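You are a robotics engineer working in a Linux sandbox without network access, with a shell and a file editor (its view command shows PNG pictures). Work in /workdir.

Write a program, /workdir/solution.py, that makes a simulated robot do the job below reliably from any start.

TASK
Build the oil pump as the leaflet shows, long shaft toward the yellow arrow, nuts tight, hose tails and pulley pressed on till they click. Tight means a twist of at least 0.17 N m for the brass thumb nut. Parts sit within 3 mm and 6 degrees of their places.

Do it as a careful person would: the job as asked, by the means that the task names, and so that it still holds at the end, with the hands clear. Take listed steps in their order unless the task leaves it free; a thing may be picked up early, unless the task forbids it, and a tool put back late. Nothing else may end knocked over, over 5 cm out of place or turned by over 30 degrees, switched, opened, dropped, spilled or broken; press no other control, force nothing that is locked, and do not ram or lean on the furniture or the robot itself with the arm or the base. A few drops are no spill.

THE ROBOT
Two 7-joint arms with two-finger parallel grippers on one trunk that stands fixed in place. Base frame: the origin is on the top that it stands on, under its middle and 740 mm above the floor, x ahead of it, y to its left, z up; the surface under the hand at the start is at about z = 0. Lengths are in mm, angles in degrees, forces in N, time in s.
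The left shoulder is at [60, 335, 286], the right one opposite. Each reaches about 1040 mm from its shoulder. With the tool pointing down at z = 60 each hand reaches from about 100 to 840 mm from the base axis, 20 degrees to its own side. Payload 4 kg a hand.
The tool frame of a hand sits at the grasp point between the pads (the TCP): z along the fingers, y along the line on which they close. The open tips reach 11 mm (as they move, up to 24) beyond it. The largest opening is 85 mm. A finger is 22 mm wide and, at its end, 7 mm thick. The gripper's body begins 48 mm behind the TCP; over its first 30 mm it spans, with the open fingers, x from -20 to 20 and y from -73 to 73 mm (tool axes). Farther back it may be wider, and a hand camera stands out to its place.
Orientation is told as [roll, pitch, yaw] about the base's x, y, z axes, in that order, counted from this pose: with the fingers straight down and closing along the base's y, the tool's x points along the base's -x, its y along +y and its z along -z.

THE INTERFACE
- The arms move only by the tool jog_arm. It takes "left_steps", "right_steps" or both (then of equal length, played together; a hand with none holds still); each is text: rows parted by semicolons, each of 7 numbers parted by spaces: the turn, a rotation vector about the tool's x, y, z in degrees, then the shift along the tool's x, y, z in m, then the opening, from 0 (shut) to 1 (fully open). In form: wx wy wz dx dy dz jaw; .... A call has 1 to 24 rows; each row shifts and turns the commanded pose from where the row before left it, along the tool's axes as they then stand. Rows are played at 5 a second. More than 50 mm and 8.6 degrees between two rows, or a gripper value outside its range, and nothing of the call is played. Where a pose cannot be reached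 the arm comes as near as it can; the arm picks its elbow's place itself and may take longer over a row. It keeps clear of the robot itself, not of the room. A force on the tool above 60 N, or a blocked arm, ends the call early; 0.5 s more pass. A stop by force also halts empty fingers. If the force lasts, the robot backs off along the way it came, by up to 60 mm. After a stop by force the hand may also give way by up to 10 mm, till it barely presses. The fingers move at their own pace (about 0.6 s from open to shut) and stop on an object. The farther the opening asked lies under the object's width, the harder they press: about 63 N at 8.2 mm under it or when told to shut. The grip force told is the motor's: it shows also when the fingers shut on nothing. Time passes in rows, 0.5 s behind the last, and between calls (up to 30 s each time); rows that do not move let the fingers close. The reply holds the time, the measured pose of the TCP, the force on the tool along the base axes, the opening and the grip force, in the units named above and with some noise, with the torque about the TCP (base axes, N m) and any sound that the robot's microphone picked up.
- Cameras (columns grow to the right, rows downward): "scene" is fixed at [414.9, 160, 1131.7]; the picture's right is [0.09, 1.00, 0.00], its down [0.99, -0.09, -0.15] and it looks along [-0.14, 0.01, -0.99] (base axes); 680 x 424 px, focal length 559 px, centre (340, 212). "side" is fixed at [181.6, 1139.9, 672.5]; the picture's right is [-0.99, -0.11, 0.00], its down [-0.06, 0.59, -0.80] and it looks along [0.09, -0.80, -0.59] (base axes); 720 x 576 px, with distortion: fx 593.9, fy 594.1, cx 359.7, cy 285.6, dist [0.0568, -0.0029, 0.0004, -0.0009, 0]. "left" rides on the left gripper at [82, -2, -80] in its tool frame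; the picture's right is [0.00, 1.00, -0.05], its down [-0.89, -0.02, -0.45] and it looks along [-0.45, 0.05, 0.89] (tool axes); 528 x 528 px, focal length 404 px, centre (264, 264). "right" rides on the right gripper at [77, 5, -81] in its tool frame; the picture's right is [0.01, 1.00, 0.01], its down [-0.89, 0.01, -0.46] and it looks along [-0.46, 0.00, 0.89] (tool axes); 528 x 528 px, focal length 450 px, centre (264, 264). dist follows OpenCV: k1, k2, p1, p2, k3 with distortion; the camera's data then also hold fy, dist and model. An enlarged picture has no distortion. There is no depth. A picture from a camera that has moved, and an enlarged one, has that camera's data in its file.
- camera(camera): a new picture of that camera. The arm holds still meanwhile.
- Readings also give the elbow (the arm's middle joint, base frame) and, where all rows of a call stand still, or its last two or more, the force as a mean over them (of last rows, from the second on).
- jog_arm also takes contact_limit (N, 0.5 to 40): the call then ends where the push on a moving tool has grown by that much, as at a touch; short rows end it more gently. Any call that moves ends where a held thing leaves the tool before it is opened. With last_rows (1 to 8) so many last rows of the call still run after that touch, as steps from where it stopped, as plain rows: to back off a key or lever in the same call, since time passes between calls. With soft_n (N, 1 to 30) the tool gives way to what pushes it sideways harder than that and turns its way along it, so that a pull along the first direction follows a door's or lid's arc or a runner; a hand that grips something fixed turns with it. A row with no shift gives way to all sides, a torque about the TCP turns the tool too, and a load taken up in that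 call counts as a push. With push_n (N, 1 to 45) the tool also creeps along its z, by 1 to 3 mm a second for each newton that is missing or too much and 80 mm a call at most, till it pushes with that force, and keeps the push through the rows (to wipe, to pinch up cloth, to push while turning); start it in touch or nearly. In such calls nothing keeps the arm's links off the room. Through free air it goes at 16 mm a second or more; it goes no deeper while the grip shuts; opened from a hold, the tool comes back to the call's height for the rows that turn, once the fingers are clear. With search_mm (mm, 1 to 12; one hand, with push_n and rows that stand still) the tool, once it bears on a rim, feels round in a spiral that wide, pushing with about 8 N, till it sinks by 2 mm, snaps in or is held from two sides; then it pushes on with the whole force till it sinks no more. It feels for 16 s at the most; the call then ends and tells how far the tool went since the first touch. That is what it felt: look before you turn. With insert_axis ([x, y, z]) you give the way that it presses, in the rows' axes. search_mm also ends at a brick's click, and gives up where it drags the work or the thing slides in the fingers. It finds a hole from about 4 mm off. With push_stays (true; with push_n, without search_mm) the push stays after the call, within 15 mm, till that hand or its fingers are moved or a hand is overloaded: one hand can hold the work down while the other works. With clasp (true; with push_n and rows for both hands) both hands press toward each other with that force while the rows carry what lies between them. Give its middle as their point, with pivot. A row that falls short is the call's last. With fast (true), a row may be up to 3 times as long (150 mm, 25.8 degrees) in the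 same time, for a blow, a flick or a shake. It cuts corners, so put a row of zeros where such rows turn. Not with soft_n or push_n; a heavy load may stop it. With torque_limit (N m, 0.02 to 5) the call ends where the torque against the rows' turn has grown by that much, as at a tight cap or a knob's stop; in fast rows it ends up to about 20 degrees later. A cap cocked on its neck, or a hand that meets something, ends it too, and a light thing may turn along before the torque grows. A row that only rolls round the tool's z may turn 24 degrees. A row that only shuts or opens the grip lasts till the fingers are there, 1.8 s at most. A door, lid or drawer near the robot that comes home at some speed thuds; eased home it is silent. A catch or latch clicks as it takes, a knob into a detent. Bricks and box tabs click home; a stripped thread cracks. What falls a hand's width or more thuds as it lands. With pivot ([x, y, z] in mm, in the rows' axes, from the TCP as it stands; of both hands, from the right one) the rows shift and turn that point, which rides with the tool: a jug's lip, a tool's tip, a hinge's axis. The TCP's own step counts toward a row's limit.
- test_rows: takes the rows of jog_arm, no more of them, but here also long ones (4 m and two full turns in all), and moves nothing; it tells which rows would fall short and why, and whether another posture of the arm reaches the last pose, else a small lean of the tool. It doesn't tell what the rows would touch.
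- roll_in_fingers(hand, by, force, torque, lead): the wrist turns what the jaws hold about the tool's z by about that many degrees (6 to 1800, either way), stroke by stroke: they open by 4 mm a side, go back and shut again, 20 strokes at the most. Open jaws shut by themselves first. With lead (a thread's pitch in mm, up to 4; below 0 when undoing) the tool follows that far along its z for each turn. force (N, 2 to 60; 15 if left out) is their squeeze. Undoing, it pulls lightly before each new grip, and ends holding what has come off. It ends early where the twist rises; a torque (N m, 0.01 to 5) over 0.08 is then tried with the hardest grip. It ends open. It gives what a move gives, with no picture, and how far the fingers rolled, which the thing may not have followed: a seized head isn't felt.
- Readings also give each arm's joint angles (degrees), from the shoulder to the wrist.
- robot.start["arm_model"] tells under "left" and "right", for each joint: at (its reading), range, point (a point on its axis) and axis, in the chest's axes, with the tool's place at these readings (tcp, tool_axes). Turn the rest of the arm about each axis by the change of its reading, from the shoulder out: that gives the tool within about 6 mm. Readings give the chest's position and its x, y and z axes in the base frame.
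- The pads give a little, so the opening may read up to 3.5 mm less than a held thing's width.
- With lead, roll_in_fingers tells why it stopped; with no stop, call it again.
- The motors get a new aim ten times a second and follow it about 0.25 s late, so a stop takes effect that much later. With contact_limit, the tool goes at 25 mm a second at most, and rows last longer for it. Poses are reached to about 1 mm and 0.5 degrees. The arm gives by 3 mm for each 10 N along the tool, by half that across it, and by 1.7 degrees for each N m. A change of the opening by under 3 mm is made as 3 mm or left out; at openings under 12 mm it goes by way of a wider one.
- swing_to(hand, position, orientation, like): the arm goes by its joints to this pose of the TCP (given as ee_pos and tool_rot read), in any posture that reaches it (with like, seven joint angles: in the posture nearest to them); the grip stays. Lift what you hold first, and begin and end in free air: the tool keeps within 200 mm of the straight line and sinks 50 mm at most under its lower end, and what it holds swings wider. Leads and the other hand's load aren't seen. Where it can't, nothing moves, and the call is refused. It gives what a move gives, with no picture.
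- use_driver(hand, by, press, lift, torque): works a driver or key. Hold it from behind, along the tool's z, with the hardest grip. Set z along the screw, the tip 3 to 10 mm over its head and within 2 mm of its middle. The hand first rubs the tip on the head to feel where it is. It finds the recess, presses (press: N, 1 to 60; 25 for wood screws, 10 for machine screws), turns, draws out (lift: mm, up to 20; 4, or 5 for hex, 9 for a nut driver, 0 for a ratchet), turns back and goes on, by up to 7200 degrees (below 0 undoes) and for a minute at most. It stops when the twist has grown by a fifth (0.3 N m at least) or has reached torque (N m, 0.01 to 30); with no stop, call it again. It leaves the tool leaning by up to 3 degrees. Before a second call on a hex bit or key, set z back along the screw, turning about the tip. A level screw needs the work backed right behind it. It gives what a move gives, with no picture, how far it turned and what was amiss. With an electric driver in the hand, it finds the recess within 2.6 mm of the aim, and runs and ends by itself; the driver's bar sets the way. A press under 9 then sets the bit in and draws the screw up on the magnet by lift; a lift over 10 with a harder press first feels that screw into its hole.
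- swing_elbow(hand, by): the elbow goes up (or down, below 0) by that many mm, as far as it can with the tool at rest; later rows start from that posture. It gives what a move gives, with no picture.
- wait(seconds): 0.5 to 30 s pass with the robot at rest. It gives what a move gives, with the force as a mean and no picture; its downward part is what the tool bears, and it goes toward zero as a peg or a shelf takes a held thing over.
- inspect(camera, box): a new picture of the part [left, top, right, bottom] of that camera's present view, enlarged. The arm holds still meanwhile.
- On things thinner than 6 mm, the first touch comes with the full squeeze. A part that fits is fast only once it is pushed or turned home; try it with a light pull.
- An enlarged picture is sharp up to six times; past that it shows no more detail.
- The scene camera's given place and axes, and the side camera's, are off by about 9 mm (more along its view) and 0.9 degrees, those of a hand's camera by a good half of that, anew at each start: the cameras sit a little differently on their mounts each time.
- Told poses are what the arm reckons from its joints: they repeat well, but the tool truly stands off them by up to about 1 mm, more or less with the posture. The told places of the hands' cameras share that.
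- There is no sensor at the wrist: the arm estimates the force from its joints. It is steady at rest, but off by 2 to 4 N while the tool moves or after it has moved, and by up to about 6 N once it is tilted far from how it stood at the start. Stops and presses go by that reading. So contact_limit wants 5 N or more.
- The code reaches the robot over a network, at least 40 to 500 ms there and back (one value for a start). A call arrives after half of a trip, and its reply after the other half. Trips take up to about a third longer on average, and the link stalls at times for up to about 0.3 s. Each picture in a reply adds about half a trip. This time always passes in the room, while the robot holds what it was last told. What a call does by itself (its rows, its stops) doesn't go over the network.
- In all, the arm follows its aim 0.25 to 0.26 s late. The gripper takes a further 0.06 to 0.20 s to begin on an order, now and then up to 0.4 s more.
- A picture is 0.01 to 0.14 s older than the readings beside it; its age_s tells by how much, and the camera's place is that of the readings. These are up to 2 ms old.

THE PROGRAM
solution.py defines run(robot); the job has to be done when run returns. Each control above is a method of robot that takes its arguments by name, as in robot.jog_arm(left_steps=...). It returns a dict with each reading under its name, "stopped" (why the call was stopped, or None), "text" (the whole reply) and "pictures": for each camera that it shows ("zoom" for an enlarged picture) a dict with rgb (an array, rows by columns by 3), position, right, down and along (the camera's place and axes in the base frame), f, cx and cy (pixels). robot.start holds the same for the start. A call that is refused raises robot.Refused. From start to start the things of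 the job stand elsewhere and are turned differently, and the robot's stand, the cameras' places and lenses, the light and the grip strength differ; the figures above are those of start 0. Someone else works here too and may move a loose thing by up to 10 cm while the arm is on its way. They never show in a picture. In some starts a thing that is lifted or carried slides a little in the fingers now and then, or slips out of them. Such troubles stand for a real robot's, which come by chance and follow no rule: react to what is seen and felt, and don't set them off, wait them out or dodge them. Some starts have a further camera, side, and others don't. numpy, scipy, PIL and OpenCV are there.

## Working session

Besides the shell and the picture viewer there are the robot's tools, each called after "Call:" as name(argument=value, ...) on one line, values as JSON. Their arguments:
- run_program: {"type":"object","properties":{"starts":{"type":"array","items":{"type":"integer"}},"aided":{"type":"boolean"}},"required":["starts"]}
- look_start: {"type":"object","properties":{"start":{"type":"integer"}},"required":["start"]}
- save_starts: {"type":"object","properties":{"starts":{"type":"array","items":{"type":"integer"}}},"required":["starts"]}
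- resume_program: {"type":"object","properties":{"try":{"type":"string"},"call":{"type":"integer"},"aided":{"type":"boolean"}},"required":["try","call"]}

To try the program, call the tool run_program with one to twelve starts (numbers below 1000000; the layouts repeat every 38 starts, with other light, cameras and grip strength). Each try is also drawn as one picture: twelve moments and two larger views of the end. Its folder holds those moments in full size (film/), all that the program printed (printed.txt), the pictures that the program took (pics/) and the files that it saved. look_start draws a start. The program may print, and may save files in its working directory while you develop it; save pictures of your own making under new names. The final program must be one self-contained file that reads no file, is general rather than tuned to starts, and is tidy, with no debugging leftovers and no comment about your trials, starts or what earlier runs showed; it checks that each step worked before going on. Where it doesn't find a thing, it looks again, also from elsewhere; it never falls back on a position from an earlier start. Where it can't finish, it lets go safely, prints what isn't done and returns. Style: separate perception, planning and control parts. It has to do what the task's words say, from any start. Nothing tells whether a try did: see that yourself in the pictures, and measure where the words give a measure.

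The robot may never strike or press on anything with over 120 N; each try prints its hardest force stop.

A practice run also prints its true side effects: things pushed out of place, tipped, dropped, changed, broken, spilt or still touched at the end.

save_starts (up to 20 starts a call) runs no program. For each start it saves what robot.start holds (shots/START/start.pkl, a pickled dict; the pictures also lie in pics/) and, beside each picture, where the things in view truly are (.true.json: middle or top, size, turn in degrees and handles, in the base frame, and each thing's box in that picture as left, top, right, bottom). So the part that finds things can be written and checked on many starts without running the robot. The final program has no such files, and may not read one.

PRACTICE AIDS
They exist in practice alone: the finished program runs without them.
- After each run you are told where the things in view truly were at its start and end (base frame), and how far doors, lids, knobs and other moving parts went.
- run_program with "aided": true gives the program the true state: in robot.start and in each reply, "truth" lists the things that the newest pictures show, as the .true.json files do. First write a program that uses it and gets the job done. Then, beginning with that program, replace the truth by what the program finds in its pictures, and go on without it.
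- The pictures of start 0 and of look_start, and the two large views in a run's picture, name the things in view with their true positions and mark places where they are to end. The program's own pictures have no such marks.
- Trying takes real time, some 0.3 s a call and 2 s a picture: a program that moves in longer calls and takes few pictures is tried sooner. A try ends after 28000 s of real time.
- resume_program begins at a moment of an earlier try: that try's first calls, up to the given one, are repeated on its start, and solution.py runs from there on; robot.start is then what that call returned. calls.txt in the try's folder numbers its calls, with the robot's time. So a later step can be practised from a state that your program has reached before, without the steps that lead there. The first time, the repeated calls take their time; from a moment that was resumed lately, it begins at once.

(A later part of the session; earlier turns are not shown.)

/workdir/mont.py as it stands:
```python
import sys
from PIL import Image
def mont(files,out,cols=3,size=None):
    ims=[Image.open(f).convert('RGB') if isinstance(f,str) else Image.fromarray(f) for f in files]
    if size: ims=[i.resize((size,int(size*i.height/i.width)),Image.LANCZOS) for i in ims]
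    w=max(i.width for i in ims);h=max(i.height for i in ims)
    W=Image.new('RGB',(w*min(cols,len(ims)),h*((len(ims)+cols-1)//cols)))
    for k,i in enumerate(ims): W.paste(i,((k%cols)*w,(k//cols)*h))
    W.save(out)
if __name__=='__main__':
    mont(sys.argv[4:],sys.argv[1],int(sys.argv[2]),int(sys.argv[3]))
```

View /workdir/v/a.png

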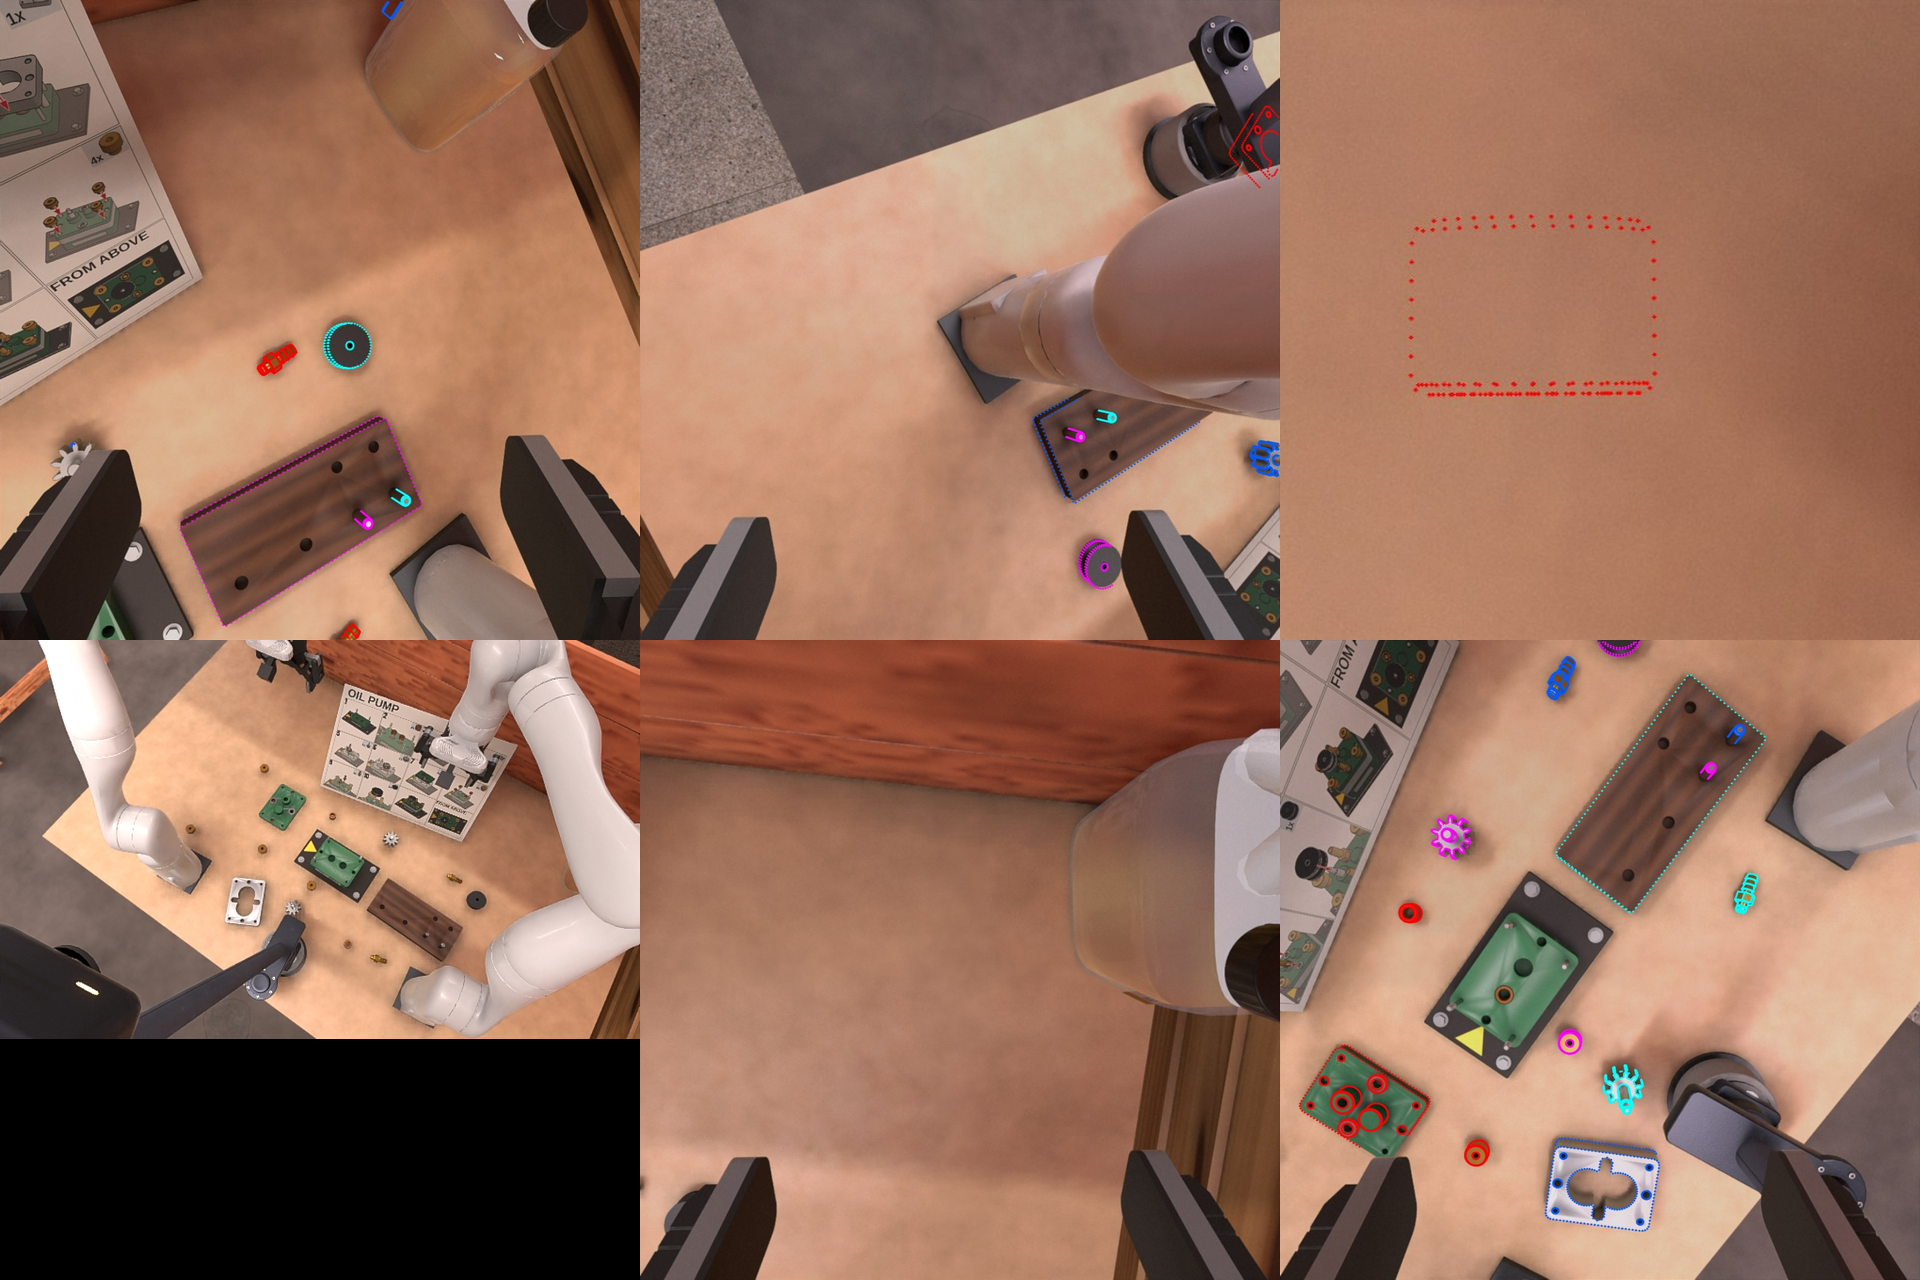

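```bash
cd /workdir; export OMP_NUM_THREADS=1; wc -l src/*.py; cat dev/r1.py
```

```text
   119 src/00_head.py
   170 src/10_shape.py
   287 src/15_parts.py
   175 src/20_view.py
   102 src/22_bench.py
   143 src/25_fit.py
   217 src/28_measure.py
   195 src/30_detect.py
   114 src/40_kin.py
    80 src/45_path.py
   487 src/50_plan.py
   223 src/60_arm.py
   154 src/70_cell.py
   400 src/80_job.py
  2866 total
from fake import *
from mont import mont
# relief at saved watch moments: RUN:n ...
ims=[]
for a in sys.argv[1:]:
    run,n=a.split(':'); n=int(n); c=restore(run,n); W=[d for k,d in kept(run,'watch') if k<=n]
    H=W[-1]['height'].astype(float) if W and n<9999 else c.scene.relief.height
    im=cv2.applyColorMap((H/2).astype(np.uint8),cv2.COLORMAP_JET)[...,::-1].copy(); im[H==0]=200
    b=c.scene.relief.bench; im[b&~morph(b,cv2.MORPH_ERODE,1)]=0
    g=c.scene.relief.grid
    for p in [c.scene.pump.middle,(60,335),(60,-335),(0,0)]: i,j=g.index(np.array(p)); im[i-1:i+2,j-1:j+2]=255
    ims.append(cv2.resize(im[::-1,::-1],None,fx=3,fy=3,interpolation=cv2.INTER_NEAREST))
mont(ims,'/workdir/v/a.png',2)
```

```bash
cd /workdir; cat src/80_job.py
```

```text
# ======================================================================================
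# The job
# ======================================================================================

ATTEMPTS = 14             # for each part
PRESS_FORCE = 43.0
NUT_TORQUES = ((6, 9), (0.42, 0.2))       # turns, and the twist then asked: weak pads may slip before the higher one


class Handling(Workcell):
    """Taking loose parts, and putting them down."""

    def __init__(self, robot):
        super().__init__(robot)
        self.last_seen = {}   # kind: where one went missing

    def miss(self, body, fallen=False):
        """Notes that a part is no longer where it was."""
        self.scene.loose = [other for other in self.scene.loose if np.linalg.norm(other.middle - body.middle) > 6]
        self.last_seen[body.kind] = body.middle
        if fallen:
            self.scene.upset.add(body.kind)

    def choose(self, kind, place):
        """(part, grasp) for the next part of a kind: straight to its place if that goes well, else to the bench."""
        scene = self.scene
        if kind in self.last_seen:
            self.search(self.last_seen.pop(kind), 90, [kind], 4)
        if not any(body.kind == kind and scene.doubted(body) < 2 for body in scene.loose):
            self.search(scene.pump.middle, 500, [kind], 12)
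        planners = [GraspPlanner(scene, self.ready_arms, body, place) for body in scene.loose if body.kind == kind]
        options = []
        for direct, planner in itertools.product((True, False), planners):
            body = planner.moving
            in_the_way = body.skin[:, 2].min() > scene.pump.pose[2, 3] - 15
            extra = 70 * scene.doubted(body) - 200 * in_the_way + 70 * (not direct)
            if all(cost > extra + 50 * (not direct) for cost, _, _ in options):
                grasp = planner.grasp(body, planner.seat_goals if direct else planner.bench_goals)
                options.append((grasp.cost + extra, body, grasp))
        cost, body, grasp = min(options, key=rating, default=(np.inf, None, None))
        if np.isinf(cost):
            for planner in planners:
                self.miss(planner.moving)
                self.drag_free(planner.moving)
            raise Setback(f"no {PARTS[kind].name} was {'within reach' if planners else 'found'}")
        return body, grasp

    def toucher(self, points, loose=None):
        """(tool pose, arm) for laying shut fingers on one of these points; the pose is None if no hand can."""
        options = [(*plan_touch(self.scene, arm, points, 0, loose), arm) for arm in self.ready_arms]
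        return min(options, key=lambda option: option[0] - 12 * (option[2] is self.last_used))[1:]

    def drag_free(self, body):
        """Draws a part that the fingers cannot get round toward the open, under their tips."""
        tops, step = plan_drag(self.scene, body)
        tool, arm = self.toucher(tops, body)
        if tool is not None:
            arm.jaw = 0.0
            self.go(arm, shifted(tool, 40 * Z))
            arm.grip(0)
            arm.approach(shifted(tool, -2 * Z), 3, 6)
            arm.play([bearing_down(arm.kinematics, shifted(arm.pose, share * step), 2)
                      for share in np.linspace(0, 1, 10)], contact_limit=15)
            arm.rise(60)
            self.scene.upset.add(body.kind)

    def take(self, body, grasp):
        """Looks at a part from close by, grips it and lifts it."""
        scene, arm = self.scene, grasp.arm
        arm.jaw, bench = grasp.opening, scene.bench
        arm.shunned.append(grasp.tool)
        self.go(arm, hovering(grasp.tool))
        expected = grasp.body.at(shifted(grasp.body.pose, (scene.bench - bench) * Z))
        others = scene.bodies(body)
        view = arm.close_up(expected.middle, expected.reach + (25 if body.kind in GEARS else 14))
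        seen = recognise(expected, view, others)
        if seen.score < (0.27 if scene.doubted(body) else 0.42):
            scene.doubts.append(body.middle)
            self.miss(body)
            raise Setback(f"the {PARTS[body.kind].name} was not where it had been")
        scene.loose[scene.loose.index(body)] = seen
        if seen.kind != body.kind or gap(seen.pose, expected.pose)[1] > 45:
            arm.shunned.pop()
            seen.lead = 0.3
            raise Setback(f"the {PARTS[body.kind].name} had been mistaken")
        tool = carried_over(grasp.tool, grasp.body, seen)
        arm.approach(tool @ pose(-55 * Z), 20, 12)
        arm.approach(tool, 5, 9)
        if gap(arm.pose, tool)[0] < 3:
            arm.grip(0)
        if not 0.52 * grasp.width < arm.opening < grasp.width + 3:
            arm.grip(grasp.opening)
            arm.move(hovering(tool), 20)
            scene.doubts.append(seen.middle)
            self.miss(seen, fallen=True)
            raise Setback(f"the {PARTS[body.kind].name} was not gripped")
        arm.shunned.pop()
        scene.loose.remove(seen)
        view, others = arm.look(seen.middle, seen.reach + 4), others + [arm.fingers()]
        held, bias = measure_held(seen, view, others, arm.pose), pose()
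        if is_upright(seen):
            standing = measure_loose(seen, [view], others)
            held = measure_held(standing, view, others, arm.pose)
            if max(gap(held.pose, standing.pose)) < 3:
                bias = inverse(held.pose) @ standing.pose
        arm.load = Load(held.at(inverse(arm.pose) @ held.pose), bias, arm.opening)
        arm.move(shifted(arm.pose, 25 * Z), 6)

    def check_load(self, arm):
        """Measures how the part now sits in the fingers.  Tells whether that could be seen."""
        body = arm.load.body.at(arm.pose @ arm.load.body.pose)
        view = arm.look(body.middle, body.reach + 8)
        seen = measure_carried(body, view, [self.scene.pump, arm.fingers()], arm.pose)
        if seen.score > 0.3:
            arm.load.body = seen.at(inverse(arm.pose) @ seen.pose)
        return seen.score > 0.3

    def destination(self, arm, place, on_bench=False):
        """Where the part in the hand is best put, on its seat or on the bench; None if it cannot be."""
        held = arm.held()
        planner = GraspPlanner(self.scene, self.ready_arms, held, place)
        goals = planner.bench_goals if on_bench else planner.seat_goals
        return planner.destination(arm, held, arm.pose, arm.opening, goals)[1]

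    def put_down(self, arm, place):
        """Sets the part on the bench where it can best be taken again."""
        goal = self.destination(arm, place, on_bench=True)
        if goal is None:
            raise Setback(f"there was no room to put the {PARTS[arm.load.body.kind].name} down")
        arm.shunned.append(goal.pose @ inverse(arm.load.pose))
        self.go(arm, shifted(goal.pose, 25 * Z) @ inverse(arm.load.pose))
        self.check_load(arm)
        tool = goal.pose @ inverse(arm.load.pose)
        arm.approach(shifted(tool, 12 * Z), 5, 9)
        arm.approach(shifted(tool, -2.5 * Z), 2, 6)
        self.scene.loose.append(goal)
        arm.let_go()

    def fetch(self, kind, place):
        """(arm, goal) once a part of this kind is in a hand in such a way that it can go to its place."""
        for _ in range(4):
            for arm in self.ready_arms:
                if arm.load:
                    self.put_down(arm, place)
            body, grasp = self.choose(kind, place)
            self.take(body, grasp)
            goal = self.destination(grasp.arm, place) if grasp.direct else None
            if goal:
                return grasp.arm, goal
        raise Setback(f"no hand could bring the {PARTS[kind].name} to its place")


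class Assembly(Handling):
    """Fitting the parts to the pump, one after the other."""

    def build(self):
        self.get_ready()
        self.search(self.scene.pump.middle, 500, list(PARTS), 9)
        for kind, part in PARTS.items():
            for place in part.places:
                self.fit(kind, place)

    def fit(self, kind, place):
        """Fetches a part and puts it in, as often as it takes."""
        scene, yaw, trouble = self.scene, None, None
        for _ in range(ATTEMPTS):
            try:
                felt_home = False
                if yaw is None:
                    arm, goal = self.fetch(kind, place)
                    yaw, felt_home = self.insert(arm, place, goal)
                if self.make_sure(arm, kind, place, yaw, felt_home):
                    return
                yaw = None
                raise Setback(f"the {PARTS[kind].name} did not go home")
            except (Setback, self.robot.Refused) as setback:
                trouble = setback
                print(f"Trying again: {setback}.")
                if isinstance(setback, Dropped):
                    self.miss(setback.body, fallen=True)
                    if np.linalg.norm(scene.pump.local(setback.body.pose[:3, 3])[:2] - place) < 8:
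                        arm, yaw = self.last_used, scene.yaw_of(setback.body)
        raise trouble

    def make_sure(self, arm, kind, place, yaw, felt_home):
        """Tells by sight, touch and sound whether the part is home, after driving it there if need be."""
        scene, home = self.scene, PARTS[kind].home
        seen = self.examine(arm, kind, place, yaw)
        if seen and angle_between(seen.axis, Z) > 7:
            scene.loose.append(seen)
            return False
        rise = np.inf if seen is None else scene.pump.local(seen.pose[:3, 3])[2] - home
        if not (felt_home and rise < 2):
            rise = self.drive_home(kind, place, yaw, seen, felt_home)
        clicked = PARTS[kind].fit != "snap" or any(each.clicked for each in self.arms.values())
        if abs(rise) < 2 and clicked:
            scene.build_in(kind, place, seen or scene.seat(kind, place, yaw=yaw))
        elif abs(rise) < 2 or rise > 0 and seen:
            scene.loose.append(scene.seat(kind, place, home + rise, yaw))
        else:
            self.miss(scene.seat(kind, place), fallen=True)
        return (kind, place) in scene.fitted

    def insert(self, arm, place, goal):
        """Puts the part in the hand into its place and lets go.  Gives its turn, and whether it was felt to go home."""
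        scene, kind, part = self.scene, goal.kind, PARTS[goal.kind]
        arm.clicked = self.other(arm).clicked = False
        for attempt in range(3):
            yaw = scene.yaw_of(goal)
            if kind == "short gear":
                driving = heading(scene.fitted["long gear", SHAFTS[0]][:, 0])
                yaw += wrap(TOOTH_PITCH / 2 - driving - yaw, TOOTH_PITCH)

            def tool_at(height):
                return scene.seat(kind, place, height, yaw).pose @ inverse(arm.load.pose)

            self.go(arm, tool_at(part.mouth + 22), 100)
            if not self.check_load(arm):
                arm.shunned.append(tool_at(part.release))
            elif max(gap(tool_at(part.mouth + 22), arm.pose)) < 4 or self.still_fits(arm, place, yaw):
                arm.move(tool_at(part.mouth + 8), 8)
                around = scene.pump.world((*place, min(part.mouth, COVER_TOP)))
                view = arm.close_up(around, 50 if goal.reach < 60 else 100)
                scene.anchor(measure_pump(scene.pump, view, [arm.held()]).pose)
                arm.approach(tool_at(part.mouth + 3), 5, 10)
                if self.lower_in(arm, part, tool_at, attempt):
                    if part.fit == "thread":
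                        return yaw, self.run_down(arm, place)
                    arm.let_go()
                    return yaw, part.fit == "loose" or part.fit == "snap" and arm.clicked
                arm.shunned.append(tool_at(part.release))
                arm.move(raised(arm.pose, tool_at(part.mouth + 22)[2, 3]), 8)
            goal = self.destination(arm, place)
            if goal is None:
                break
        raise Setback(f"the {part.name} did not go in")

    def still_fits(self, arm, place, yaw):
        """Whether a part that has slid in the fingers can still be seated with this turn."""
        held = arm.held()
        planner = GraspPlanner(self.scene, self.ready_arms, held, place)
        tool = self.scene.seat(held.kind, place, planner.part.release, yaw).pose @ inverse(arm.load.pose)
        return bool(planner.seat_goals(held, arm.pose)) and np.isfinite(planner.release_cost(arm, tool, arm.opening))

    def lower_in(self, arm, part, tool_at, attempt):
        """Lowers the part into what guides it, feeling for the way.  Tells whether it is in far enough to let go."""
        def height():
            return self.scene.pump.local(arm.held().pose[:3, 3])[2]

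        def pressed():
            return arm.clicked or height() < part.release + (0.3 if part.fit == "tight" else -3)

        low_enough = {"loose": part.home + 1.5, "thread": part.mouth - 2.5}.get(part.fit, part.mouth - 3)
        arm.approach(tool_at(part.release - 1.5), 3, 8)
        for radius in (2.5, 4, 5.5):
            if height() < low_enough or part.fit != "loose" and radius > 2.5 and height() < part.mouth - 0.7:
                break
            arm.wiggle(arm.held().middle, radius, {TOOTH_PITCH: 20, 180: 2, 360: 2}.get(part.period, 0))
            arm.approach(shifted(arm.pose, Z * (part.release - 1.5 - height())), 3, 8)
        if part.fit in ("tight", "snap"):
            arm.press(PRESS_FORCE if height() < part.mouth + 0.5 + attempt else 15, pressed)
        if part.fit == "tight":
            low_enough = (part.mouth + part.release) / 2
        return height() < low_enough + 0.5 + attempt

    def run_down(self, arm, place):
        """Starts the nut in the fingers on its stud, screws it down and leaves it.  Tells whether it came tight."""
        centre, start = arm.held().middle, arm.pose
        forward = plan_stroke(self.scene, arm, start)[1]
        arm.play([bearing_down(arm.kinematics, spun(start, centre, -angle), 2)
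                  for angle in np.arange(0, min(forward, 190) + 1, 8)])
        arm.relax()
        arm.load = None
        return self.tighten(arm, place)

    def tighten(self, arm, place):
        """Turns the nut between the fingers, stroke by stroke, until the twist rises three times running."""
        pump, width, tight = self.scene.pump, 25 * self.scene.pump.scale, False
        arm.grip(width + 8)
        arm.move(pose(pump.world((*place, COVER_TOP + 12)) + fingertip(width) * Z,
                      turn_onto(arm.aim[:3, 2], -Z) @ arm.aim[:3, :3]), 5)
        back, forward = plan_stroke(self.scene, arm, arm.aim)
        stroke = np.clip(forward - back - 20, 40, 200)
        arm.roll(max(back, (back + forward - stroke) / 2 - 10))
        for turns in np.arange(0, 11, stroke / 360):
            torque, begin = float(np.interp(turns, *NUT_TORQUES)), arm.aim
            arm.grip(0)
            if not arm.roll(stroke, torque_limit=torque):
                tight = not any(arm.roll(12, 2, torque_limit=min(torque, 0.28)) for _ in range(2))
            arm.grip(width + 8)
            if tight:
                break
            arm.roll(20 - (heading((inverse(begin) @ arm.aim)[:, 0]) + 20) % 360)
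            if max(gap(arm.aim, begin)) > 0.5:
                arm.move(begin)
        arm.rise(45)
        return tight

    def examine(self, arm, kind, place, yaw):
        """The part as it is seen at its place, or None.  A second look is taken from another side."""
        scene = self.scene
        for look in range(2):
            seat = scene.seat(kind, place, yaw=yaw)
            if look or arm is not self.last_used or gap(arm.pose, seat.pose)[0] > 200:
                arm.jaw = 40.0
                self.go(arm, max(calibration_poses(scene, arm.kinematics, 70), key=lambda tool: gap(tool, arm.pose)[1]))
            view = arm.close_up(seat.middle, max(seat.reach + 15, 50))
            scene.anchor(measure_pump(scene.pump, view, [seat]).pose)
            others = [scene.pump.at(shifted(scene.pump.pose, -Z))]
            seen = measure_seated(scene.seat(kind, place, yaw=yaw), view, others)
            if (seen.score > 0.33 and (look or len(visible_edges(seen, view, others)) > 55)
                    and (kind != "bush" or is_bronze(view, seen.world(circle(8.2, 13.9))))):
                return seen
        return None

    def drive_home(self, kind, place, yaw, seen, felt_home):
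        """Presses or screws a part home.  Gives how far above home it is then felt; below it if it is not there."""
        scene, part = self.scene, PARTS[kind]
        if kind == "bush" and seen is None:
            return -np.inf
        force = PRESS_FORCE if part.fit in ("tight", "snap") else 22
        rise = max(self.press_on(scene.seat(kind, place, yaw=yaw), crown, force) for crown in part.crowns)
        if part.fit == "thread" and rise > -2 and (rise > 2 or not felt_home):
            self.tighten_anew(scene.seat(kind, place, part.home + rise), place)
            rise = self.press_on(scene.seat(kind, place), part.crowns[0], force)
        return rise

    def press_on(self, seat, crown, force):
        """Presses on a point of a part's top with shut fingers.  Gives how far above home that point then is."""
        scene, part, pump = self.scene, PARTS[seat.kind], self.scene.pump
        tool, arm = self.toucher([seat.world(crown)])
        if tool is None:
            raise Setback(f"no hand could press on the {part.name}")
        arm.jaw = 0.0
        self.go(arm, shifted(tool, (part.mouth - part.home + 20) * Z), 100)
        tool = scene.pump.pose @ inverse(pump.pose) @ tool
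        arm.grip(0)

        def rise():
            return (arm.pose[2, 3] - tool[2, 3]) / pump.scale

        arm.approach(shifted(tool, -3 * Z), 3, 8)
        if rise() > -2.5:
            arm.press(force, lambda: arm.clicked or rise() < (-3 if part.fit == "snap" else 0.3))
        felt = rise()
        arm.rise(50)
        return felt

    def tighten_anew(self, nut, place):
        """Backs a nut off a little, so that its thread can catch, and screws it down again."""
        scene = self.scene
        planner = GraspPlanner(scene, self.ready_arms, nut, place)
        grasp, pump = planner.grasp(nut, planner.seat_goals), scene.pump
        if np.isinf(grasp.cost):
            raise Setback("no hand could reach the nut")
        arm = grasp.arm
        goal = planner.destination(arm, nut, grasp.tool, grasp.width, planner.seat_goals)[1]
        tool = pose(nut.pose[:3, 3], goal.pose[:3, :3]) @ inverse(nut.pose) @ grasp.tool
        arm.jaw = grasp.width + 8
        self.go(arm, shifted(tool, 50 * Z), 100)
        if not arm.approach(scene.pump.pose @ inverse(pump.pose) @ tool, 5, 9):
            arm.rise(50)
            raise Setback("the fingers did not get round the nut")
        back, forward = plan_stroke(scene, arm, arm.aim)
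        arm.roll(forward)
        arm.grip(0)
        arm.roll(back - forward)
        if not self.tighten(arm, place):
            raise Setback("the nut did not come tight")

    def unfinished(self):
        fitted = self.scene.fitted if self.scene else {}
        return [part.name for kind, part in PARTS.items() for place in part.places if (kind, place) not in fitted]

    def clear_hands(self):
        """Puts down what is still held, and takes the hands away from the work."""
        for arm in self.ready_arms:
            for _ in range(3):
                if arm.load:
                    with contextlib.suppress(Setback):
                        self.put_down(arm, PARTS[arm.load.body.kind].places[0])
            if arm.load:
                with contextlib.suppress(Setback):
                    arm.approach(resting(arm.held(), self.scene.bench).pose @ inverse(arm.load.pose), 5, 7)
                    arm.let_go()
        if self.last_used:
            idle = self.other(self.last_used)
            busy = swept_spheres(idle.kinematics, [idle.joints])
            self.last_used.travel(plan_parking(self.scene, self.last_used, busy))


def run(robot):
    job = Assembly(robot)
    try:
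        job.build()
        print("The oil pump is built.")
    except (Setback, robot.Refused) as trouble:
        print(f"Stopped: {trouble}. Not fitted: {', '.join(job.unfinished())}.")
    with contextlib.suppress(Setback, robot.Refused):
        job.clear_hands()
```

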